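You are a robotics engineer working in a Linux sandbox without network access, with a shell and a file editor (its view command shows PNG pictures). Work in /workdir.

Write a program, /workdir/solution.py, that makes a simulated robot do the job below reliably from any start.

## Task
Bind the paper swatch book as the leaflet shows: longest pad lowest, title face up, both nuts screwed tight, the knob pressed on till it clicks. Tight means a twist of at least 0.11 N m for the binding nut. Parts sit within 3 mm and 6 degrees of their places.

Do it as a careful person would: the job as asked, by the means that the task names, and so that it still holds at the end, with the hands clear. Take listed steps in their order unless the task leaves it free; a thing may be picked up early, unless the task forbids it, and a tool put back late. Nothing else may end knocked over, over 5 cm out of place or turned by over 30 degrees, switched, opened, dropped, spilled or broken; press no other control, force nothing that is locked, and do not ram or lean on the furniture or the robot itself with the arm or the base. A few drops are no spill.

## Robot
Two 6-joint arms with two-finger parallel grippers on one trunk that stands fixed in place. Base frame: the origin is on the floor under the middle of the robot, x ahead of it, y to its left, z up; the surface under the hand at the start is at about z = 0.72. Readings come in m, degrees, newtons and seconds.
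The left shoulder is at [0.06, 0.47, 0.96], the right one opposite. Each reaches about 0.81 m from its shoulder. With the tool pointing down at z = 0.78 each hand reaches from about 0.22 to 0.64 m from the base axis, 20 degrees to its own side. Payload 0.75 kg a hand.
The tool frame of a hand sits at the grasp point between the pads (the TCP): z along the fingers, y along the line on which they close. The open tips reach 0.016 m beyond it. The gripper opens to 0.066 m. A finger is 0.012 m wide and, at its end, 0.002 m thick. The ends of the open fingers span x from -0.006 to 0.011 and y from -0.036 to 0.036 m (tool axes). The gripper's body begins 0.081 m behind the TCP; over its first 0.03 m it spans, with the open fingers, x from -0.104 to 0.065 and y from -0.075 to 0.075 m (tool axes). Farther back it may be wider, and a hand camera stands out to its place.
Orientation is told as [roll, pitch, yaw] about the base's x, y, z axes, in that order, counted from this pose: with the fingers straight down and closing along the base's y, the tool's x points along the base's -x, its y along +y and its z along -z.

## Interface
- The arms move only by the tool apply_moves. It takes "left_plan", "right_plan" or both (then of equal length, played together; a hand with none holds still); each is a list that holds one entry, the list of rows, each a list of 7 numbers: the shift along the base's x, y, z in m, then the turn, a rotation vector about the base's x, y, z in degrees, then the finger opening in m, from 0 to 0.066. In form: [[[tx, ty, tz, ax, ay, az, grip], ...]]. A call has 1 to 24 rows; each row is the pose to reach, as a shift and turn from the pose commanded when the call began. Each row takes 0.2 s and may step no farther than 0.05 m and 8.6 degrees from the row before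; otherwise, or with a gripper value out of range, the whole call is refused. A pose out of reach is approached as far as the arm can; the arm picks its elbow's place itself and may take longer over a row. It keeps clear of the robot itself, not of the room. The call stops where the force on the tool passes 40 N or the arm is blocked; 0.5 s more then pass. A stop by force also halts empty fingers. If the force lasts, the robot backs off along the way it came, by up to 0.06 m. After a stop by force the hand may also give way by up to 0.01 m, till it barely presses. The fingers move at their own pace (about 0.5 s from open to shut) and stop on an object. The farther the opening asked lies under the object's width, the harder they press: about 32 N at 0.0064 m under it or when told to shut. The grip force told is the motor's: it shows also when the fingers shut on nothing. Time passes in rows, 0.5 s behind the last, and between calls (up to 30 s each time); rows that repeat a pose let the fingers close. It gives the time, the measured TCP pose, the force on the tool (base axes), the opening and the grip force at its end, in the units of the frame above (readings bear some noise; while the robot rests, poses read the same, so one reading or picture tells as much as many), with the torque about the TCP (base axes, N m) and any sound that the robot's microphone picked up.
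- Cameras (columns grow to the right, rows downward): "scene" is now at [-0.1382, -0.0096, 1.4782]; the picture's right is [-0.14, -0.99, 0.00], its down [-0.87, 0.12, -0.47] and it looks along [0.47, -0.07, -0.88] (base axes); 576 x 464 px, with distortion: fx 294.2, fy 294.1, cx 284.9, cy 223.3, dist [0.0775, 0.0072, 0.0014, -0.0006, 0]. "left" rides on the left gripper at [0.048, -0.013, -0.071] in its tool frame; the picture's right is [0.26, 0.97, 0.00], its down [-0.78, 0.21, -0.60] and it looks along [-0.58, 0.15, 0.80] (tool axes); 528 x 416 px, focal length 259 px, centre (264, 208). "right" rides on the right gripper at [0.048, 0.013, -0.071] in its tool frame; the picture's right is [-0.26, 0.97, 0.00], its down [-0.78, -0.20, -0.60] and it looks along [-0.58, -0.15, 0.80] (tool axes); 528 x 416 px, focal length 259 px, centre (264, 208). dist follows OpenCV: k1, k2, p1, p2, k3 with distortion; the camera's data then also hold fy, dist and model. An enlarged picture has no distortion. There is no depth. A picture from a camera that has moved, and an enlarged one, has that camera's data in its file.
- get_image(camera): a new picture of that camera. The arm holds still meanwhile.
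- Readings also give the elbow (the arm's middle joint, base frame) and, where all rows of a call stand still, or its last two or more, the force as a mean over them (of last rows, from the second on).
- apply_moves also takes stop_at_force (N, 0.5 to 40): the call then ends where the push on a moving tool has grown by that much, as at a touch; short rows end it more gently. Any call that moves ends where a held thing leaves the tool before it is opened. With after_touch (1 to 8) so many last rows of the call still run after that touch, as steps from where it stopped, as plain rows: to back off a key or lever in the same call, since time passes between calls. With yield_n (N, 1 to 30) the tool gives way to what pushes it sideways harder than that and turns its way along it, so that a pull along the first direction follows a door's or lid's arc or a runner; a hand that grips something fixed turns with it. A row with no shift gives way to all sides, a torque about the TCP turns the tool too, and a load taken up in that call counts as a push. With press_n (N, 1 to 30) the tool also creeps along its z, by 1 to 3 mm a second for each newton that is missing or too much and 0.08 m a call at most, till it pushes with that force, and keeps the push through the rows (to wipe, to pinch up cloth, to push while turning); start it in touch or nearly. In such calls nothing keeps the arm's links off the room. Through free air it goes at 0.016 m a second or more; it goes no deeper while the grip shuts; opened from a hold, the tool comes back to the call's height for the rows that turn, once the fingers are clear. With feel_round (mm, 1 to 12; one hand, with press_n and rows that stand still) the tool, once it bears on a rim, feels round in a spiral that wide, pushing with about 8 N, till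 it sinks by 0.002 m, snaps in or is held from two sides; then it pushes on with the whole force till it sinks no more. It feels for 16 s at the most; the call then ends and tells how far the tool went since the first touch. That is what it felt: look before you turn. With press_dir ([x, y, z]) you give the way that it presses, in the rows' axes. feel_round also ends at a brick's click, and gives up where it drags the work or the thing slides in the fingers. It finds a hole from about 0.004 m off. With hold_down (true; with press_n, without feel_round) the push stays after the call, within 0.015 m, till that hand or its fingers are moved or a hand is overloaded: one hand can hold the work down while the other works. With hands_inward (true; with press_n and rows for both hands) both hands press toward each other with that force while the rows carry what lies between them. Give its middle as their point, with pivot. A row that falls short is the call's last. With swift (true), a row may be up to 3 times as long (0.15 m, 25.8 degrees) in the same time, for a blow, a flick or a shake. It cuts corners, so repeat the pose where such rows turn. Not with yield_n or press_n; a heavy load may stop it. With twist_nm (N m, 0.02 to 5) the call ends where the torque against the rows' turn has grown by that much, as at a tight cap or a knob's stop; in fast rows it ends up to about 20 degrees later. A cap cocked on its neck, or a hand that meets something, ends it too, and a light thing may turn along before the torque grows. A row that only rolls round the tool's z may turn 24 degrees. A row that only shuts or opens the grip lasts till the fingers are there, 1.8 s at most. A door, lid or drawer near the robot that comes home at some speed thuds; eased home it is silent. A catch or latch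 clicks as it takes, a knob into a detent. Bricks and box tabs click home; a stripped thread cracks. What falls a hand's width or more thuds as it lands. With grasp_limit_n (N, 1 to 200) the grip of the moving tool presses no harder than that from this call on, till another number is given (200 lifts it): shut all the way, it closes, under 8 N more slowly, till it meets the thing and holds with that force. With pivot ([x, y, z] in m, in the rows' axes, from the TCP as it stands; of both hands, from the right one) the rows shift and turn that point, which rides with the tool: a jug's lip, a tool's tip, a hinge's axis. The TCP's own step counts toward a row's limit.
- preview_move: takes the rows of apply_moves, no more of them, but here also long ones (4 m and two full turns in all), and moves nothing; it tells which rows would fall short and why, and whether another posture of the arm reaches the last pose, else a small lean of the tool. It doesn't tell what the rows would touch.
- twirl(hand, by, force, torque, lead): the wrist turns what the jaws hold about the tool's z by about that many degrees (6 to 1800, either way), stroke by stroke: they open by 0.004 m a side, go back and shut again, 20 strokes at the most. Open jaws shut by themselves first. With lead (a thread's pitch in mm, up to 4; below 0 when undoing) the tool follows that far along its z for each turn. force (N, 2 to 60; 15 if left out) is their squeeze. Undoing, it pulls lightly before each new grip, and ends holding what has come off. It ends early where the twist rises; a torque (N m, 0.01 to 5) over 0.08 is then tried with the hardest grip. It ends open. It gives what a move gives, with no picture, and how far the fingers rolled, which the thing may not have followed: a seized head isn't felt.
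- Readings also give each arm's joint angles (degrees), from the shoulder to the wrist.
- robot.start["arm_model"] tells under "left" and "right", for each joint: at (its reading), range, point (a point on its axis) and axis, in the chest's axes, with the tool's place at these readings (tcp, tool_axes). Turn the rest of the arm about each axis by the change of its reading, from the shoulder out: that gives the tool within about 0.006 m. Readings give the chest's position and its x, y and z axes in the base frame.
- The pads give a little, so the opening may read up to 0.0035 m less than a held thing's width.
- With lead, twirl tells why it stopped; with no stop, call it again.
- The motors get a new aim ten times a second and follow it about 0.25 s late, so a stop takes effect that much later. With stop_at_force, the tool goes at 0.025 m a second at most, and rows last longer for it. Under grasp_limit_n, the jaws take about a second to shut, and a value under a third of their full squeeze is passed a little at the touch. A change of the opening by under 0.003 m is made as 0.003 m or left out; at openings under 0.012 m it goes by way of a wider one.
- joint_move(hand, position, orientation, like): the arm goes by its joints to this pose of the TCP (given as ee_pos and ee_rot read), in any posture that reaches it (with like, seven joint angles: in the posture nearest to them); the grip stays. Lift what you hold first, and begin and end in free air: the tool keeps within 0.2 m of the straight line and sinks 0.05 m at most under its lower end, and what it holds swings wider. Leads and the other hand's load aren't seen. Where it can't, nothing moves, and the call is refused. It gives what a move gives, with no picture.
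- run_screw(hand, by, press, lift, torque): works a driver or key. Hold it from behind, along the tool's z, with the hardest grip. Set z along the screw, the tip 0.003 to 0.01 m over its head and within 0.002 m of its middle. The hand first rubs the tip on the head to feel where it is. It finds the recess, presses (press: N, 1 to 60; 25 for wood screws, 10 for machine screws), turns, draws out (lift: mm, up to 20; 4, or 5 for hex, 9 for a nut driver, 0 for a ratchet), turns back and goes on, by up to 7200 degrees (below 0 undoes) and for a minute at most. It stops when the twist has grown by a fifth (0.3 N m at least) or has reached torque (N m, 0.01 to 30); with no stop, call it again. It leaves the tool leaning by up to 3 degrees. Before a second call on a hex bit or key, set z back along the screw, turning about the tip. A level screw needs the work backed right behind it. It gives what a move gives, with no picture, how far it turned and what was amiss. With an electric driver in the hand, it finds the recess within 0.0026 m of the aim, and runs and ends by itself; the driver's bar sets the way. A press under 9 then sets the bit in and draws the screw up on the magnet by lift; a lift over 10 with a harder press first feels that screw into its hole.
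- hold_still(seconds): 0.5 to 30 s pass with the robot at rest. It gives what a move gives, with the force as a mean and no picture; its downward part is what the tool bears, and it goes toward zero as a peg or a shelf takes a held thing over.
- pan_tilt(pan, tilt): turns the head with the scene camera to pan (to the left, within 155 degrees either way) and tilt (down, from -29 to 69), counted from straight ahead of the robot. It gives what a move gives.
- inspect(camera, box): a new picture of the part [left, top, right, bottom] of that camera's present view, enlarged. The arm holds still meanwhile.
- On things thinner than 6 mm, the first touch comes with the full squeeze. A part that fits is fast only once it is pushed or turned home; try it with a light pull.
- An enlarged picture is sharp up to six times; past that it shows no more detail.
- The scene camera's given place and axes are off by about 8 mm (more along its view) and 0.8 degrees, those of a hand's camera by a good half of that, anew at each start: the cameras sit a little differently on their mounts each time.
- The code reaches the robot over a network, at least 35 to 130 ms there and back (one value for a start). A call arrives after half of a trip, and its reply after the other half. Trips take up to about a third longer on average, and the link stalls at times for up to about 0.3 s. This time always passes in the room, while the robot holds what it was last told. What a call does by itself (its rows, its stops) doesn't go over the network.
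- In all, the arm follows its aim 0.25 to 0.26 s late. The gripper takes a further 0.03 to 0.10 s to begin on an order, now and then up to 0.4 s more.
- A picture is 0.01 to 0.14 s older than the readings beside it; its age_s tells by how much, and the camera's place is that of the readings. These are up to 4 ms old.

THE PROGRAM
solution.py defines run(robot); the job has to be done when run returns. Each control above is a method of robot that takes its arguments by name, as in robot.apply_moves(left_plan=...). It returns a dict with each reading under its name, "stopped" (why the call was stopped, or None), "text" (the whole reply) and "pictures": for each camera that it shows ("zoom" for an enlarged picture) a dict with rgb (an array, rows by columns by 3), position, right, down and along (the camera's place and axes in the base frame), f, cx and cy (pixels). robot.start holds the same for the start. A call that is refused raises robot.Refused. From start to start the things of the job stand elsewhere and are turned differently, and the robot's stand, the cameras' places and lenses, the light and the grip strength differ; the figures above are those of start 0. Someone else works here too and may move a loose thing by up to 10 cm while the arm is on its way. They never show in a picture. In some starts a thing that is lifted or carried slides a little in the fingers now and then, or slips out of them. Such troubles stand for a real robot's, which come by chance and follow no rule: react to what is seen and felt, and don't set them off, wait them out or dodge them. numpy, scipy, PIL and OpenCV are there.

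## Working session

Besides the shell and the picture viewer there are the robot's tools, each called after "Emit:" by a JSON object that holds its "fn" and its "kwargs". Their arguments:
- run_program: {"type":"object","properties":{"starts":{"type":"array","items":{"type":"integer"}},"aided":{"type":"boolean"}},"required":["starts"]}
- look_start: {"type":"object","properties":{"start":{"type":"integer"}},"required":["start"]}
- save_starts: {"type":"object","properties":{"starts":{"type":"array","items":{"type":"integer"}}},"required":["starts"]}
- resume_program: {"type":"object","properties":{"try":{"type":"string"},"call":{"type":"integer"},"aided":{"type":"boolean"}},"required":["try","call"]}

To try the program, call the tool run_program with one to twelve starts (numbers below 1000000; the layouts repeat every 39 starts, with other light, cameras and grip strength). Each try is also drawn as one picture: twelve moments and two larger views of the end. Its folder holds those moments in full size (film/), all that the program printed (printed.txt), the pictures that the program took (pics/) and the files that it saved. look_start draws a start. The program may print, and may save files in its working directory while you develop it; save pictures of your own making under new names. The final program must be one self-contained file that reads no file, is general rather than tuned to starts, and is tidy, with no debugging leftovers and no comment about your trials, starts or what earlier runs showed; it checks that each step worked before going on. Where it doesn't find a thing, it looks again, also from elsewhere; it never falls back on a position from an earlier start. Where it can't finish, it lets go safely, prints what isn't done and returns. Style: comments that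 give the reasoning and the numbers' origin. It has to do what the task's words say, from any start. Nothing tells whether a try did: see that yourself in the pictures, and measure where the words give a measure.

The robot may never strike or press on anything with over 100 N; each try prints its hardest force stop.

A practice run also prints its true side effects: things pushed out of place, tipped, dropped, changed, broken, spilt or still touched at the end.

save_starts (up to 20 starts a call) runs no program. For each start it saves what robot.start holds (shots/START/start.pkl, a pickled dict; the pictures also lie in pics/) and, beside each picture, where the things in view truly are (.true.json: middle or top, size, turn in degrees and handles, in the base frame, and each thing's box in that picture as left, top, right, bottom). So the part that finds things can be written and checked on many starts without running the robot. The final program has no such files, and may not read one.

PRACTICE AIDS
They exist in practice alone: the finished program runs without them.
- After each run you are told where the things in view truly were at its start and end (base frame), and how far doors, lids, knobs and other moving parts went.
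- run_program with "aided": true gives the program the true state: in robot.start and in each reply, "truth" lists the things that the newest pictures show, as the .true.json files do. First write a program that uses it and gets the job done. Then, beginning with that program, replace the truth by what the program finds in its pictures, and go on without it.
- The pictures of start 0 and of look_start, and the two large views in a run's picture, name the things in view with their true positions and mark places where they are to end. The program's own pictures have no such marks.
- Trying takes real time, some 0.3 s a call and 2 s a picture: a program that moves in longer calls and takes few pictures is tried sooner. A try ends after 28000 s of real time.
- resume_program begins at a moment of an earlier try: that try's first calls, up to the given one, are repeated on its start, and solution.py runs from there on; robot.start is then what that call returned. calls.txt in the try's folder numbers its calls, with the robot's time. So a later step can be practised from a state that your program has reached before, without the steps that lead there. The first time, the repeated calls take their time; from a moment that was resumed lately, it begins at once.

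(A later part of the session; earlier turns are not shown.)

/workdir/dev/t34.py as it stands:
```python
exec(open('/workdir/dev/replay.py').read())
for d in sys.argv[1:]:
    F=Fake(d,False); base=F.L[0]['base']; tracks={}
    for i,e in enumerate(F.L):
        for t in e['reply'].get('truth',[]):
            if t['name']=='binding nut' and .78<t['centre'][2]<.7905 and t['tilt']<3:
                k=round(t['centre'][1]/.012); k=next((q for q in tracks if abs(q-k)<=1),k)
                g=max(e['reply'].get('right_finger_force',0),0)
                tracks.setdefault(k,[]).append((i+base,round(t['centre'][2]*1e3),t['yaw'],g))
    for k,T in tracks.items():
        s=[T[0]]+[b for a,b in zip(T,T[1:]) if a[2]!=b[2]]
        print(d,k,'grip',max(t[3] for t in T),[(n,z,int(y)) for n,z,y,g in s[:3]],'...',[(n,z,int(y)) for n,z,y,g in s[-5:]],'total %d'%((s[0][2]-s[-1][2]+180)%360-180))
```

Emit:
{"fn": "run_program", "kwargs": {"starts": [65,75,59,45], "aided": true}}

```text
start 65: the program ran to its end; ended at 1607 s after 913 calls; force stops 0; side effects: none; picture: runs/056_start65/film.png
truly, at the start (base frame, m): swatch pad middle [0.391, 0.197, 0.741], turned -90.0 degrees; swatch pad middle [0.387, -0.159, 0.741], turned -90.0 degrees; swatch pad middle [0.383, -0.335, 0.741], turned -90.0 degrees; swatch pad middle [0.379, 0.285, 0.741], turned -90.0 degrees; swatch pad middle [0.375, 0.109, 0.741], turned -90.0 degrees; swatch pad middle [0.371, -0.247, 0.741], turned -90.0 degrees; swatch pad middle [0.553, 0.285, 0.741], turned -90.0 degrees; swatch pad middle [0.557, 0.109, 0.741], turned -90.0 degrees; swatch pad middle [0.561, -0.247, 0.741], turned -90.0 degrees; front cover middle [0.566, -0.159, 0.74], turned -90.0 degrees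; spine strip middle [0.57, 0.197, 0.74], turned -90.0 degrees; binding nut middle [0.645, 0.239, 0.726], turned 155.0 degrees; binding nut middle [0.597, -0.308, 0.735], turned -18.0 degrees; posted back cover middle [0.44, -0.025, 0.758], turned -90.0 degrees; swatch kit board middle [0.46, -0.025, 0.729], turned -90.0 degrees
truly, at the end (base frame, m): swatch pad middle [0.456, -0.024, 0.737], turned -90.0 degrees; swatch pad middle [0.46, -0.025, 0.741], turned -90.0 degrees; swatch pad middle [0.464, -0.025, 0.745], turned -90.0 degrees; binding nut middle [0.515, -0.01, 0.783], turned 134.0 degrees; pull knob middle [0.368, -0.024, 0.744], turned -111.0 degrees
The first nut is down. Twist: 0.16 N m by the motors, 0.18 N m by the grip.
The second nut is down. Twist: 0.14 N m by the motors, 0.18 N m by the grip.
909 HEARD snap
The swatch book is bound.
cpu 132

start 75: the program ran to its end; ended at 1941 s after 1024 calls; force stops 0; side effects: none; picture: runs/056_start75/film.png
truly, at the start (base frame, m): swatch pad middle [0.391, 0.197, 0.741], turned -90.0 degrees; swatch pad middle [0.387, -0.159, 0.741], turned -90.0 degrees; swatch pad middle [0.383, -0.335, 0.741], turned -90.0 degrees; swatch pad middle [0.379, 0.285, 0.741], turned -90.0 degrees; swatch pad middle [0.375, 0.109, 0.741], turned -90.0 degrees; swatch pad middle [0.371, -0.247, 0.741], turned -90.0 degrees; swatch pad middle [0.553, 0.285, 0.741], turned -90.0 degrees; swatch pad middle [0.557, 0.109, 0.741], turned -90.0 degrees; swatch pad middle [0.561, -0.247, 0.741], turned -90.0 degrees; front cover middle [0.566, -0.159, 0.74], turned -90.0 degrees; spine strip middle [0.57, 0.197, 0.74], turned -90.0 degrees; binding nut middle [0.567, -0.04, 0.735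], turned -128.0 degrees; posted back cover middle [0.44, -0.025, 0.758], turned -90.0 degrees; swatch kit board middle [0.46, -0.025, 0.729], turned -90.0 degrees; swatch book leaflet middle [0.812, 0.197, 0.853], turned -96.0 degrees
truly, at the end (base frame, m): swatch pad middle [0.455, -0.025, 0.737], turned -91.0 degrees; swatch pad middle [0.459, -0.024, 0.741], turned -91.0 degrees; swatch pad middle [0.463, -0.025, 0.745], turned -91.0 degrees; swatch pad middle [0.475, -0.025, 0.757], turned -91.0 degrees; swatch pad middle [0.479, -0.024, 0.761], turned -91.0 degrees; swatch pad middle [0.483, -0.024, 0.765], turned -91.0 degrees; swatch pad middle [0.487, -0.025, 0.769], turned -91.0 degrees; front cover middle [0.492, -0.024, 0.772], turned -91.0 degrees; binding nut middle [0.514, -0.01, 0.783], turned 18.0 degrees; pull knob middle [0.367, -0.024, 0.744], turned -102.0 degrees
truly, parts that move: embossing roller carrier plate slides from 0 (shut) to 250 (open) mm: 0 at the start, 0 to 0 on the way, 0 at the end
466 STOPPED in row 1 (right hand): the held thing left the tool; the comma
the right arm was stopped in row 1 (right hand): the held thing left the tool; the commanded pose is now the measured one; trying again
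the spine strip is not where it was seen; trying again
The first nut is down. Twist: 0.11 N m by the motors, 0.19 N m by the grip.
The second nut is down. Twist: 0.08 N m by the motors, 0.19 N m by the grip.
1022 HEARD snap
The swatch book is bound.
cpu 138

start 59: the program ran to its end; ended at 1762 s after 968 calls; force stops 0; side effects: none; picture: runs/056_start59/film.png
truly, at the start (base frame, m): swatch pad middle [0.391, 0.197, 0.741], turned -90.0 degrees; swatch pad middle [0.387, -0.159, 0.741], turned -90.0 degrees; swatch pad middle [0.383, -0.335, 0.741], turned -90.0 degrees; swatch pad middle [0.379, 0.285, 0.741], turned -90.0 degrees; swatch pad middle [0.375, 0.109, 0.741], turned -90.0 degrees; swatch pad middle [0.371, -0.247, 0.741], turned -90.0 degrees; swatch pad middle [0.553, 0.285, 0.741], turned -90.0 degrees; swatch pad middle [0.557, 0.109, 0.741], turned -90.0 degrees; swatch pad middle [0.561, -0.247, 0.741], turned -90.0 degrees; front cover middle [0.566, -0.159, 0.74], turned -90.0 degrees; spine strip middle [0.57, 0.197, 0.74], turned -90.0 degrees; binding nut middle [0.45, -0.079, 0.735], turned 150.0 degrees; binding nut middle [0.553, 0.039, 0.735], turned -134.0 degrees; pull knob middle [0.521, -0.076, 0.737], turned -100.0 degrees; round stamp middle [0.51, -0.72, 0.736], turned -90.0 degrees; folded blue t-shirt middle [0.34, -0.797, 0.751], turned -89.0 degrees
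truly, at the end (base frame, m): swatch pad middle [0.455, -0.024, 0.737], turned -91.0 degrees; swatch pad middle [0.46, -0.024, 0.741], turned -91.0 degrees; swatch pad middle [0.464, -0.024, 0.745], turned -91.0 degrees; swatch pad middle [0.468, -0.024, 0.749], turned -91.0 degrees; swatch pad middle [0.471, -0.024, 0.753], turned -91.0 degrees; swatch pad middle [0.476, -0.025, 0.757], turned -92.0 degrees; swatch pad middle [0.48, -0.025, 0.761], turned -92.0 degrees; swatch pad middle [0.483, -0.025, 0.765], turned -91.0 degrees; swatch pad middle [0.488, -0.025, 0.769], turned -92.0 degrees; front cover middle [0.493, -0.025, 0.772], turned -92.0 degrees; spine strip middle [0.514, -0.026, 0.775], turned -91.0 degrees; binding nut middle [0.515, -0.04, 0.783], turned 120.0 degrees; binding nut middle [0.515, -0.01, 0.783], turned -140.0 degrees; pull knob middle [0.368, -0.025, 0.744], turned 163.0 degrees
the front cover does not seem to lie flat in its place; trying again
The first nut is down. Twist: 0.13 N m by the motors, 0.14 N m by the grip.
The second nut is down. Twist: 0.08 N m by the motors, 0.14 N m by the grip.
966 HEARD snap
The swatch book is bound.
cpu 132

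start 45: the program ran to its end; ended at 1693 s after 925 calls; force stops 0; side effects: none; picture: runs/056_start45/film.png
truly, at the start (base frame, m): swatch pad middle [0.341, 0.097, 0.741], turned -90.0 degrees; swatch pad middle [0.337, -0.259, 0.741], turned -90.0 degrees; swatch pad middle [0.333, -0.435, 0.741], turned -90.0 degrees; swatch pad middle [0.329, 0.185, 0.741], turned -90.0 degrees; swatch pad middle [0.325, 0.009, 0.741], turned -90.0 degrees; swatch pad middle [0.321, -0.347, 0.741], turned -90.0 degrees; swatch pad middle [0.503, 0.185, 0.741], turned -90.0 degrees; swatch pad middle [0.507, 0.009, 0.741], turned -90.0 degrees; swatch pad middle [0.511, -0.347, 0.741], turned -90.0 degrees; front cover middle [0.516, -0.259, 0.74], turned -90.0 degrees; spine strip middle [0.52, 0.097, 0.74], turned -90.0 degrees; binding nut middle [0.587, 0.009, 0.726], turned -114.0 degrees; binding nut middle [0.58, -0.196, 0.726], turned -124.0 degrees; pull knob middle [0.426, -0.457, 0.737], turned 123.0 degrees; posted back cover middle [0.39, -0.125, 0.758], turned -90.0 degrees; swatch kit board middle [0.41, -0.125, 0.729], turned -90.0 degrees
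truly, at the end (base frame, m): swatch pad middle [0.405, -0.125, 0.737], turned -90.0 degrees; swatch pad middle [0.409, -0.125, 0.741], turned -90.0 degrees; swatch pad middle [0.413, -0.125, 0.745], turned -90.0 degrees; swatch pad middle [0.417, -0.125, 0.749], turned -90.0 degrees; swatch pad middle [0.421, -0.125, 0.753], turned -90.0 degrees; swatch pad middle [0.425, -0.125, 0.757], turned -90.0 degrees; swatch pad middle [0.429, -0.125, 0.761], turned -90.0 degrees; swatch pad middle [0.433, -0.125, 0.765], turned -91.0 degrees; swatch pad middle [0.436, -0.125, 0.769], turned -91.0 degrees; front cover middle [0.441, -0.125, 0.772], turned -91.0 degrees; spine strip middle [0.463, -0.125, 0.775], turned -90.0 degrees; binding nut middle [0.463, -0.111, 0.783], turned 23.0 degrees; binding nut middle [0.463, -0.141, 0.783], turned 165.0 degrees; pull knob middle [0.316, -0.125, 0.744], turned 123.0 degrees; posted back cover middle [0.389, -0.125, 0.758], turned -90.0 degrees; swatch kit board middle [0.41, -0.125, 0.729], turned -90.0 degrees
truly, parts that move: embossing roller carrier plate slides from 0 (shut) to 250 (open) mm: 0 at the start, 0 to 0 on the way, 0 at the end
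83 STOPPED in row 5 (right hand): the held thing left the tool; the comma
the 142 mm pad is no longer between the fingers; trying again
The first nut is down. Twist: 0.14 N m by the motors, 0.19 N m by the grip.
The second nut is down. Twist: 0.13 N m by the motors, 0.19 N m by the grip.
921 HEARD snap
The swatch book is bound.
cpu 188
```

```bash
cd /workdir; for s in 65 75 59 45; do python3 dev/t34.py runs/056_start$s; done; for s in 75 59; do echo == $s; grep -E "stroke|twist|nut|sight" runs/056_start$s/notes.txt | cut -c1-150; done
```

```text
== 75
567 sight 0.99 [-0.3 -2.6 3.7|-0.0 0.0 0.0]
570 sight 0.97 [-1.6 -0.8 3.9|0.0 0.0 0.0]
572 sight 0.97 [-1.6 -2.0 3.5|0.0 0.0 0.0]
572 nut right [-0.1 -1.1 2.4|0.0 0.0 0.0]
582 stroke 90 True 0.14 0.07 [-1.1 -0.5 -2. ] 33.10
587 stroke 90 True 0.16 0.10 [-1.1 -1.1 -2.2] 33.30
591 stroke 90 True 0.11 0.05 [-0. -0.9 -1.6] 32.90
596 stroke 90 True 0.18 0.11 [-1.1 -1.1 -2.9] 32.70
601 stroke 90 True 0.10 0.03 [-1.7 -1. -3.2] 32.70
605 stroke 90 True 0.11 0.05 [-0.8 -1. -1.9] 33.20
610 stroke 90 True 0.14 0.07 [-1.5 -0.6 -2.3] 33.50
614 stroke 90 True 0.14 0.08 [-0.5 -1. -1.6] 33.10
619 stroke 90 True 0.14 0.09 [ 0.3 -0.9 0.1] 33.30
623 stroke 90 True 0.15 0.08 [-1.1 -1.1 -1.7] 33.10
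627 stroke 90 True 0.14 0.08 [ 0.2 0.1 -1.1] 33.10
632 stroke 90 True 0.14 0.08 [-0.7 -0.9 -2.1] 32.90
636 stroke 90 True 0.11 0.05 [ 0.5 -0.5 -1.1] 33.20
640 stroke 90 True 0.19 0.12 [-1.1 -0.9 -1.6] 33.10
644 stroke 90 True 0.15 0.10 [-0.5 -1. -1.4] 32.60
648 stroke 90 True 0.14 0.08 [-0.8 -0.7 -1.3] 33.10
652 stroke 90 True 0.13 0.07 [-0.7 -0.8 -1.7] 32.40
656 stroke 90 True 0.15 0.08 [-1.2 -0.7 -0.9] 32.90
660 stroke 90 True 0.14 0.08 [-0.8 -0.9 -1.2] 32.70
664 stroke 90 True 0.17 0.11 [-1. -1.1 -1.9] 33.50
668 stroke 90 True 0.16 0.09 [-0.8 -0.5 -1.7] 32.60
672 stroke 90 True 0.17 0.11 [-0.8 -0.7 -0.7] 33.00
676 stroke 90 True 0.15 0.09 [-0.7 -0.6 -1.4] 32.70
680 stroke 90 True 0.28 0.21 [-0.9 -1. -1.4] 32.90
684 stroke 90 True 0.27 0.22 [ 0.3 -1.3 -0.5] 33.10
688 stroke 90 True 0.29 0.23 [-1.1 -0.9 -1.1] 32.70
692 stroke 59 True 0.16 0.13 [-0.3 -1.3 -0.2] 33.00
695 stroke 59 False 0.14 0.09 [-1.3 0.7 0. ] 0.0mm
698 stroke 59 True 0.21 0.18 [ 0.1 -1.1 -0.2] 32.80
701 stroke 59 False 0.11 0.06 [-1.5 0.7 1.4] 0.0mm
704 stroke 59 True 0.17 0.14 [ 0.4 -0.8 -0.1] 32.80
707 stroke 59 False 0.13 0.08 [-1.3 0.4 -0.4] 0.0mm
710 stroke 59 True 0.23 0.20 [-0. -1.1 -0.6] 33.20
713 stroke 59 False 0.13 0.09 [-1.4 -0.3 0.6] 0.0mm
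713 twist 0.064
716 stroke 90 True 0.34 0.29 [ 0.6 -1.  0.1] 32.70
720 stroke 59 True 0.16 0.13 [ 0.6 -0.9 0. ] 33.10
723 stroke 59 False 0.13 0.07 [-1.8 0.3 0.6] 0.10
726 stroke 59 True 0.19 0.16 [ 0.3 -0.9 -0.3] 32.90
729 stroke 59 False 0.15 0.11 [-0.2 -0.3 -1. ] 0.0mm
732 stroke 59 True 0.22 0.19 [ 0.8 -0.8 -0.1] 33.20
735 stroke 59 False 0.12 0.07 [-1.4 0.6 -0.8] 0.10
738 stroke 59 True 0.19 0.15 [-0.6 -1.4 -0.1] 33.10
741 stroke 59 False 0.09 0.05 [-1.3 -0.4 -0.7] 0.0mm
741 twist 0.066
744 stroke 90 True 0.29 0.24 [ 0.2 -1. -0.5] 33.20
748 stroke 59 True 0.23 0.21 [ 1.2 -0.7 -0.1] 33.10
751 stroke 59 False 0.11 0.06 [-1.7 0.1 -1.4] 0.10
754 stroke 59 True 0.22 0.19 [ 0.9 -0.5 0.1] 32.80
757 stroke 59 False 0.12 0.08 [-0.9 -0.4 1.2] 0.10
760 stroke 59 True 0.24 0.20 [-0.9 -1.3 -0.9] 32.50
763 stroke 59 False 0.11 0.05 [-1.6 0.7 -0.4] 0.0mm
766 stroke 59 True 0.28 0.24 [-0.4 -1.1 -0.7] 33.00
769 stroke 59 False 0.16 0.10 [-1.7 0.6 -0.8] 0.10
769 twist 0.115
>> 770 The first nut is down. Twist: 0.11 N m by the motors, 0.19 N m by the grip.
802 sight 1.00 [1.4 -2.3 2.9|-0.0 0.0 -0.0]
805 sight 1.00 [-0.2 0.4 2.8|0.0 0.0 0.0]
807 sight 0.99 [-0.4 -1.3 2.7|-0.0 0.0 -0.0]
807 nut right [1.2 -0.3 1.6|0.0 0.0 0.0]
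814 stroke 120 True 0.25 0.17 [-0.9 0.7 -0.6] 33.40
818 stroke 120 True 0.21 0.13 [ 0.  0.3 -1.3] 33.40
822 stroke 120 True 0.27 0.17 [-0.7 1.1 -1.5] 32.90
826 stroke 120 True 0.29 0.18 [-0.7 1. -1.2] 33.00
830 stroke 120 True 0.20 0.10 [-0.3 0.5 -1.6] 33.20
835 stroke 120 True 0.27 0.18 [-0.9 -0.1 -2. ] 32.90
839 stroke 120 True 0.26 0.17 [-1.1 0.8 -1.5] 33.30
843 stroke 120 True 0.22 0.12 [-0.6 0.4 -1.6] 32.90
847 stroke 120 True 0.27 0.17 [-0.3 0.4 -2.1] 32.70
851 stroke 120 True 0.24 0.13 [-1.6 0.9 -1.5] 32.50
855 stroke 120 True 0.26 0.17 [-0.8 0.5 -1.8] 33.00
860 stroke 120 True 0.27 0.17 [-0.4 0. -1.3] 32.90
864 stroke 120 True 0.22 0.14 [-0.4 0.3 -1.2] 33.50
868 stroke 120 True 0.26 0.16 [-1.1 1. -1.7] 32.70
873 stroke 120 True 0.25 0.15 [-0.6 0.9 -1.2] 32.60
878 stroke 120 True 0.16 0.07 [0.4 1.1 0.9] 33.00
883 stroke 120 True 0.27 0.16 [-1.2 1.1 -1.3] 33.20
887 stroke 120 True 0.28 0.18 [-1.2 0.5 -1.5] 32.80
892 stroke 120 True 0.37 0.30 [ 1.6 -0.4 -0.1] 33.80
897 stroke 120 True 0.36 0.29 [ 0.9 -0.5 -0.5] 33.60
901 stroke 59 True 0.17 0.13 [ 0.2 -0.2 -0.7] 32.80
904 stroke 59 False 0.08 0.02 [-1.8 0.9 -1. ] 0.0mm
907 stroke 59 True 0.17 0.13 [-0.6 -0.6 -0.2] 32.80
910 stroke 59 False 0.11 0.06 [-1.8 0.4 -0.4] 0.10
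913 stroke 59 True 0.10 0.07 [ 0. -0.4 0.5] 32.70
916 stroke 59 False 0.10 0.05 [-0.8 1.5 -1.4] 0.10
919 stroke 59 True 0.16 0.13 [1.2 0.1 1. ] 32.90
922 stroke 59 False 0.09 0.04 [-1.2 1. -0.4] 0.0mm
922 twist 0.054
925 stroke 120 True 0.40 0.31 [-0.6 -0.2 -1.1] 33.00
929 stroke 59 True 0.14 0.10 [ 0.2 -0.3 0.5] 32.80
932 stroke 59 False 0.01 -0.01 [0.7 0.6 1.7] 0.10
935 stroke 59 True 0.22 0.19 [ 0.1 -0.2 0.6] 33.20
938 stroke 59 False 0.10 0.05 [-1.  1. -0.2] 0.10
941 stroke 59 True 0.15 0.11 [-0.4 -0.4 -0.2] 33.00
944 stroke 59 False 0.11 0.06 [-1.1 1.2 -0.8] 0.10
947 stroke 59 True 0.14 0.10 [-0.1 -0.3 -0.9] 33.60
950 stroke 59 False 0.10 0.06 [-1.3 1.4 -0. ] 0.0mm
950 twist 0.080
953 stroke 120 True 0.36 0.28 [ 0.6 -0.1 -0.6] 33.00
957 stroke 59 True 0.13 0.09 [-0.1 -0.3 -0.2] 32.90
960 stroke 59 False 0.10 0.07 [0.5 0.8 0.4] 0.0mm
963 stroke 59 True 0.15 0.12 [-0.2 -0.6 -0.2] 33.30
966 stroke 59 False 0.08 0.03 [-1.7 0.3 -0.7] 0.10
969 stroke 59 True 0.14 0.10 [-0.2 -0.3 0.2] 33.00
972 stroke 59 False 0.08 0.03 [-1.9 0.7 0. ] 0.10
975 stroke 59 True 0.14 0.10 [-0.7 -0.3 0.1] 33.30
978 stroke 59 False 0.16 0.09 [-2.4 1. -0.6] 0.10
978 twist 0.080
>> 979 The second nut is down. Twist: 0.08 N m by the motors, 0.19 N m by the grip.
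== 59
547 sight 0.97 [-0.6 -1.1 1.9|-0.0 0.0 0.0]
550 sight 0.99 [-0.2 -0.1 2.4|0.0 -0.0 -0.0]
552 sight 0.99 [-0.8 -0.3 2.3|0.0 0.0 -0.0]
552 nut left [-0.1 -1.0 1.6|0.0 0.0 0.0]
559 stroke 90 True 0.17 0.07 [ 0.9 0.6 -0.2] 25.00
563 stroke 90 True 0.22 0.12 [ 0.8 1.4 -0.7] 24.90
567 stroke 90 True 0.19 0.10 [ 0.6 1.1 -1.2] 24.90
571 stroke 90 True 0.16 0.08 [ 0.3 0.7 -0.1] 24.40
575 stroke 90 True 0.17 0.09 [ 0.8 0.8 -0.1] 24.90
579 stroke 90 True 0.18 0.10 [ 1. -0.1 -0.2] 24.70
583 stroke 90 True 0.21 0.11 [1.1 0.8 0. ] 24.70
587 stroke 90 True 0.12 0.03 [ 0.8 0.7 -0.5] 24.90
591 stroke 90 True 0.18 0.09 [ 1.  1. -0.1] 24.50
595 stroke 90 True 0.16 0.06 [ 0.9 1.5 -1. ] 24.80
599 stroke 90 True 0.19 0.10 [0.9 1.6 0.1] 24.80
603 stroke 90 True 0.23 0.14 [0.8 0.6 0.4] 25.00
607 stroke 90 True 0.23 0.12 [ 1.  2.3 -0.7] 24.70
611 stroke 90 True 0.14 0.04 [ 0.9 1. -0.4] 25.00
615 stroke 90 True 0.22 0.12 [1. 1.4 0.2] 25.30
619 stroke 90 True 0.14 0.05 [1. 0.7 0.2] 25.10
623 stroke 90 True 0.15 0.06 [0.9 0.6 0.4] 25.30
627 stroke 90 True 0.21 0.12 [0.9 0.5 1.1] 25.20
631 stroke 90 True 0.19 0.10 [ 0.7 1.6 -0. ] 24.70
635 stroke 90 True 0.20 0.09 [1. 0.9 0.1] 24.60
639 stroke 90 True 0.13 0.04 [ 1.  1.3 -0.4] 24.90
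643 stroke 90 True 0.18 0.09 [ 0.8 1.2 -0.2] 24.80
647 stroke 90 True 0.15 0.06 [ 0.4 1.1 -0.7] 25.20
651 stroke 90 True 0.32 0.24 [-0.  0.3 -0.6] 24.70
655 stroke 90 True 0.20 0.13 [ 0.4 -0.9 -0.4] 24.40
659 stroke 90 True 0.22 0.15 [ 0.7 -0.5 0.2] 25.00
663 stroke 59 True 0.24 0.20 [-0.2 0.4 0.9] 24.80
666 stroke 59 False 0.11 0.05 [1.4 0.9 0.8] 0.0mm
669 stroke 59 True 0.26 0.21 [-0.4 0.6 -0.7] 25.20
672 stroke 59 False 0.13 0.07 [ 1.4 1.1 -0. ] 0.0mm
675 stroke 59 True 0.24 0.21 [-0.1 -0.9 1.4] 24.90
678 stroke 59 False 0.12 0.06 [0.9 1.1 0.7] 0.0mm
681 stroke 59 True 0.28 0.24 [ 0.7 -1.3 0.8] 24.20
684 stroke 59 False 0.15 0.10 [0.5 1.5 0.1] 0.0mm
684 twist 0.127
>> 685 The first nut is down. Twist: 0.13 N m by the motors, 0.14 N m by the grip.
729 sight 0.97 [1.2 0.3 2.1|-0.0 -0.0 -0.0]
732 sight 0.96 [0.0 1.1 1.7|0.0 0.0 0.0]
734 sight 1.00 [0.2 0.0 1.7|-0.0 -0.0 -0.0]
734 nut right [1.1 0.8 1.1|0.0 0.0 0.0]
741 stroke 105 True 0.18 0.09 [-1.9 0.6 -1.8] 24.90
745 stroke 105 True 0.22 0.11 [-1.8 1.7 -1.4] 24.90
749 stroke 105 True 0.15 0.06 [-1.9 0.4 -1.7] 24.60
753 stroke 105 True 0.15 0.06 [-2.1 0.5 -2.3] 25.50
757 stroke 105 True 0.20 0.10 [-2.2 0.7 -1.8] 24.80
761 stroke 105 True 0.20 0.09 [-2.7 1.9 -1.8] 25.20
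765 stroke 105 True 0.28 0.16 [-2.8 2. -1.5] 25.10
769 stroke 105 True 0.26 0.14 [-3.5 1.5 -1.9] 24.90
773 stroke 105 True 0.18 0.07 [-2.7 1.3 -1.6] 24.80
777 stroke 105 True 0.21 0.10 [-2.3 1.5 -1.2] 24.90
781 stroke 105 True 0.20 0.10 [-2.6 1.4 -1.1] 24.40
785 stroke 105 True 0.22 0.09 [-3.4 1.6 -1.3] 25.20
789 stroke 105 True 0.22 0.10 [-2.8 2. -1.2] 24.80
793 stroke 105 True 0.17 0.09 [-1.3 0.5 -0.8] 24.90
797 stroke 105 True 0.21 0.11 [-2.1 1.1 -0.5] 24.80
801 stroke 105 True 0.18 0.09 [-1.2 0.7 -1.1] 24.80
805 stroke 105 True 0.19 0.11 [-0.9 0.8 -0.6] 25.00
809 stroke 105 True 0.22 0.13 [-1.9 1. -0.5] 24.70
813 stroke 105 True 0.17 0.08 [-2.  1. -1.2] 25.50
817 stroke 105 True 0.20 0.10 [-2.2 0.7 -1.4] 24.70
821 stroke 105 True 0.23 0.13 [-2.2 1.1 -1.8] 24.90
825 stroke 105 True 0.21 0.15 [-0.2 -0. -1. ] 25.10
829 stroke 105 True 0.29 0.22 [-0.1 0. -0.8] 25.10
833 stroke 59 True 0.16 0.13 [ 0.7 -0.1 0.2] 25.40
836 stroke 59 False 0.12 0.08 [-1.3 1.2 0.6] 0.0mm
839 stroke 59 True 0.20 0.16 [-0.1 -0.4 0.1] 25.20
842 stroke 59 False 0.09 0.04 [-1.1 0.8 1.2] 0.10
845 stroke 59 True 0.17 0.14 [ 0.3 -0.2 -0.3] 25.10
848 stroke 59 False 0.07 0.02 [-1.6 1.2 0.2] 0.0mm
851 stroke 59 True 0.17 0.14 [-0.5 -0.7 0. ] 25.20
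854 stroke 59 False 0.09 0.04 [-1.5 0.9 1.1] 0.10
854 twist 0.079
857 stroke 105 True 0.20 0.13 [-0.6 -0.1 0.3] 24.60
861 stroke 59 True 0.13 0.10 [ 0.4 -0.2 0.6] 25.00
864 stroke 59 False 0.12 0.08 [-1.1 0.1 0.1] 0.10
867 stroke 59 True 0.19 0.16 [-0.1 -0.2 1.2] 25.20
870 stroke 59 False 0.11 0.06 [-1.9 1.1 1.4] 0.0mm
873 stroke 59 True 0.13 0.10 [-0.6 -0.4 0.6] 24.70
876 stroke 59 False 0.11 0.07 [-1.1 0.1 0.5] 0.10
879 stroke 59 True 0.16 0.12 [-0.4 -0.5 0.1] 25.20
882 stroke 59 False 0.12 0.07 [-0.4 1.  1.3] 0.20
882 twist 0.079
885 stroke 105 True 0.23 0.17 [ 0.5 -0.2 0.8] 25.20
889 stroke 59 True 0.12 0.08 [-0.8 -0.7 0.5] 24.90
892 stroke 59 False 0.11 0.07 [-0.9 0.8 0.7] 0.10
895 stroke 59 True 0.09 0.06 [ 0.2 -0.2 0. ] 25.30
898 stroke 59 False 0.11 0.05 [-1.  1.8 0.3] 0.0mm
901 stroke 59 True 0.12 0.09 [ 0.4 -0.3 0. ] 25.60
904 stroke 59 False 0.12 0.06 [-2.2 1.  0.8] 0.10
907 stroke 59 True 0.14 0.11 [-0.3 -0.5 -0.3] 24.60
910 stroke 59 False 0.08 0.03 [-1.6 1.1 0.9] 0.0mm
910 twist 0.079
>> 911 The second nut is down. Twist: 0.08 N m by the motors, 0.14 N m by the grip.Traceback (most recent call last):
  File "/workdir/dev/t34.py", line 3, in <module>
    F=Fake(d,False); base=F.L[0]['base']; tracks={}
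  File "<string>", line 7, in __init__
IndexError: list index out of range
Traceback (most recent call last):
  File "/workdir/dev/t34.py", line 3, in <module>
    F=Fake(d,False); base=F.L[0]['base']; tracks={}
  File "<string>", line 7, in __init__
IndexError: list index out of range
Traceback (most recent call last):
  File "/workdir/dev/t34.py", line 3, in <module>
    F=Fake(d,False); base=F.L[0]['base']; tracks={}
  File "<string>", line 7, in __init__
IndexError: list index out of range
Traceback (most recent call last):
  File "/workdir/dev/t34.py", line 3, in <module>
    F=Fake(d,False); base=F.L[0]['base']; tracks={}
  File "<string>", line 7, in __init__
IndexError: list index out of range
```

```bash
cd /workdir; head -20 dev/replay.py; for s in 65 75 59 45; do python3 dev/t34.py 056_start$s; done
```

```text
import pickle,sys,glob,time
for f in sorted(glob.glob('/workdir/src/[a-y]_*.py')): exec(compile(open(f).read(),f,'exec'))
np.set_printoptions(precision=2,suppress=True,linewidth=200)
class Fake:
    class Refused(Exception): pass
    def __init__(s,d,pics=True):
        d=sorted(glob.glob('/workdir/runs/'+d+'*'))[0] if not d.startswith('/') else d
        s.L=pickle.load(open(d+'/log.pkl','rb')); s.i=0
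        for e in s.L if pics else s.L[:1]:
            for p in e['reply'].get('pictures',{}).values(): p['rgb']=np.ascontiguousarray(cv2.imdecode(p['rgb'],1)[...,::-1 if s.L[0].get('jpg') else 1])
        s.start=s.L[0]['reply']
    def __getattr__(s,fn):
        def call(**k):
            s.i+=1; e=s.L[s.i]; assert e['fn']==fn,(s.i,e['fn'],fn)
            if 'refused' in e: raise s.Refused(e['refused'])
            return e['reply']
        return call
def views_of(F,arms,upto=10**9):
    V=[]
    for i,e in enumerate(F.L[1:upto],1):
056_start65 -1 grip 32.7 [(547, 789, 142), (569, 789, 141), (570, 789, 50)] ... [(841, 783, 134), (842, 783, 133), (853, 783, 134), (854, 783, 133), (887, 783, 134)] total 8
056_start65 -3 grip 32.7 [(723, 789, 79), (743, 789, -26), (747, 789, -132)] ... [(828, 783, 68), (832, 783, 66), (842, 783, 65), (847, 783, 66), (848, 783, 65)] total 14
056_start75 -1 grip 33.8 [(555, 790, 41), (582, 789, -47), (587, 789, -136)] ... [(766, 783, 18), (906, 783, 19), (907, 783, 18), (934, 783, 19), (935, 783, 18)] total 23
056_start75 -3 grip 33.8 [(795, 789, 166), (813, 789, 167), (814, 789, 48)] ... [(901, 783, 152), (919, 783, 151), (924, 783, 152), (925, 783, 151), (947, 783, 150)] total 16
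056_start59 -1 grip 25.7 [(539, 789, -140), (559, 789, 132), (563, 789, 42)] ... [(655, 783, -138), (659, 783, -139), (669, 783, -140), (673, 783, -139), (675, 783, -140)] total 0
056_start59 -3 grip 25.6 [(721, 789, 125), (741, 789, 20), (745, 789, -85)] ... [(885, 783, 120), (888, 783, 121), (889, 783, 120), (894, 783, 121), (895, 783, 120)] total 5
056_start45 -9 grip 33.8 [(587, 789, 30), (608, 789, -134), (609, 789, -135)] ... [(768, 783, 23), (820, 783, 22), (851, 783, 23), (852, 783, 22), (905, 783, 23)] total 7
056_start45 -12 grip 33.8 [(747, 789, 178), (768, 789, 13), (771, 789, 14)] ... [(824, 783, 167), (828, 783, 166), (852, 783, 165), (874, 783, 164), (912, 783, 165)] total 13
```

```bash
cd /workdir; grep -E "stroke|twist|nut|sight" runs/056_start65/notes.txt | cut -c1-150 | head -50; ls runs/055_start65/pics | grep png | awk -F_ '$1>500' | tr '\n' ' '; sed -n 540,640p runs/055_start65/calls.txt | awk '{printf "%s:%s ",$1,substr($4,1,3)}'
```

```text
558 sight 1.00 [1.4 -2.5 3.0|-0.0 0.0 0.0]
561 sight 0.97 [-0.4 -1.6 1.0|0.0 0.0 0.0]
563 sight 0.94 [0.0 -2.9 2.1|0.0 0.0 -0.0]
563 nut right [1.2 -1.7 1.2|0.0 0.0 0.0]
570 stroke 90 True 0.14 0.04 [-2.  0. -1.8] 32.50
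574 stroke 90 True 0.20 0.10 [-1.4 0.2 -1.6] 32.30
578 stroke 90 True 0.27 0.15 [-2.4 0.3 -2. ] 32.70
582 stroke 90 True 0.27 0.16 [-1.4 0.5 -2. ] 31.80
586 stroke 90 True 0.23 0.14 [-0.8 0.4 -1.8] 32.10
590 stroke 90 True 0.24 0.14 [-1.5 0.6 -1.5] 32.40
594 stroke 90 True 0.20 0.12 [-1.1 0.5 -2.3] 32.20
598 stroke 90 True 0.18 0.08 [-1.6 0.1 -2. ] 32.00
602 stroke 90 True 0.22 0.13 [-1.7 0.2 -2.5] 32.70
606 stroke 90 True 0.23 0.12 [-2.1 0.7 -2. ] 32.30
610 stroke 90 True 0.24 0.14 [-1.4 0.3 -2.9] 32.30
614 stroke 90 True 0.25 0.14 [-1.7 0.5 -2.5] 31.80
618 stroke 90 True 0.27 0.16 [-1.7 0.5 -2.4] 31.60
622 stroke 90 True 0.21 0.10 [-1.7 0.4 -2. ] 32.10
626 stroke 90 True 0.24 0.12 [-1.8 1. -2. ] 32.30
630 stroke 90 True 0.19 0.08 [-2.6 0.4 -2.3] 31.70
634 stroke 90 True 0.21 0.09 [-3.  0.3 -2.3] 31.90
639 stroke 90 True 0.23 0.11 [-3.2 0.3 -3. ] 31.90
643 stroke 90 True 0.21 0.10 [-2.5 0.4 -2.1] 31.60
647 stroke 90 True 0.31 0.20 [-2.1 0.6 -3.2] 31.70
651 stroke 90 True 0.24 0.14 [-2.4 -0.2 -3.2] 32.20
655 stroke 90 True 0.23 0.15 [-1.6 -0.8 -2.8] 32.30
659 stroke 90 True 0.18 0.08 [-2.5 0.5 -3.2] 32.00
663 stroke 90 True 0.45 0.35 [-2.2 0.3 -3.9] 31.90
667 stroke 90 True 0.34 0.27 [ 0.6 -0.7 -2.3] 32.00
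671 stroke 90 True 0.36 0.30 [ 0.6 -0.9 -2.3] 31.90
675 stroke 59 True 0.33 0.30 [ 0.2 -0.8 -1.8] 32.10
678 stroke 59 False 0.13 0.07 [-2.  1.7 -1.1] 0.10
681 stroke 59 True 0.32 0.29 [ 0.8 -0.6 -0.9] 32.20
684 stroke 59 False 0.13 0.06 [-1.8 2.1 -1. ] 0.10
687 stroke 59 True 0.26 0.24 [ 1.2 -0.8 -1. ] 31.80
690 stroke 59 False 0.15 0.09 [-1.7 1.8 -1.1] 0.10
693 stroke 59 True 0.31 0.28 [ 1.6 -0.2 -0.9] 31.70
696 stroke 59 False 0.15 0.10 [-1.6 1.1 -0.6] 0.0mm
696 twist 0.162
>> 697 The first nut is down. Twist: 0.16 N m by the motors, 0.18 N m by the grip.
731 sight 0.97 [0.8 0.1 3.3|-0.0 -0.0 -0.0]
734 sight 1.00 [-0.7 1.4 1.7|0.0 0.0 -0.0]
736 sight 0.99 [-0.6 -0.4 2.8|-0.0 0.0 -0.0]
736 nut right [0.7 1.1 1.6|0.0 0.0 0.0]
743 stroke 105 True 0.20 0.11 [-1.6 0.1 -2.9] 32.20
747 stroke 105 True 0.21 0.12 [-1.7 1.2 -2.6] 32.20
751 stroke 105 True 0.23 0.12 [-2.1 1.4 -2.7] 31.80
755 stroke 105 True 0.27 0.15 [-2.7 1.4 -2.4] 31.60
759 stroke 105 True 0.26 0.15 [-2.8 1.4 -3.2] 31.80
763 stroke 105 True 0.20 0.11 [-2.2 1.3 -2.4] 31.80
1062_zoom.png 1065_zoom.png 1067_zoom.png 1097_zoom.png 1100_zoom.png 1102_zoom.png 1147_zoom.png 1150_zoom.png 1152_zoom.png 1190_right.png 1194_right.png 1196_right.png 1201_zoom.png 1209_zoom.png 1221_zoom.png 1233_zoom.png 1236_zoom.png 1238_zoom.png 1369_right.png 1371_right.png 1373_right.png 1377_zoom.png 1385_zoom.png 1399_right.png 509_right.png 515_right.png 518_right.png 522_zoom.png 539_right.png 547_left.png 551_left.png 554_left.png 558_zoom.png 568_zoom.png 584_zoom.png 587_zoom.png 589_zoom.png 710_zoom.png 713_zoom.png 716_zoom.png 754_zoom.png 757_zoom.png 759_zoom.png 773_zoom.png 776_zoom.png 778_zoom.png 824_zoom.png 827_zoom.png 829_zoom.png 856_zoom.png 859_zoom.png 861_zoom.png 881_zoom.png 884_zoom.png 886_zoom.png 924_zoom.png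 928_zoom.png 930_zoom.png 963_zoom.png 966_zoom.png 968_zoom.png 988_zoom.png 991_zoom.png 993_zoom.png 540:ins 541:app 542:app 543:app 544:app 545:app 546:app 547:app 548:app 549:app 550:app 551:app 552:app 553:app 554:app 555:app 556:app 557:app 558:app 559:app 560:app 561:app 562:app 563:app 564:app 565:app 566:app 567:app 568:app 569:app 570:app 571:app 572:app 573:app 574:app 575:app 576:app 577:app 578:app 579:app 580:app 581:app 582:app 583:app 584:app 585:app 586:app 587:app 588:app 589:app 590:app 591:app 592:app 593:app 594:app 595:app 596:app 597:app 598:app 599:app 600:app 601:app 602:app 603:app 604:app 605:app 606:app 607:app 608:app 609:app 610:app 611:app 612:app 613:app 614:app 615:app 616:app 617:app 618:app 619:app 620:app 621:app 622:app 623:app 624:app 625:app 626:app 627:app 628:app 629:app 630:app 631:app 632:app 633:app 634:app 635:app 636:app 637:app 638:app 639:app 640:app 
```

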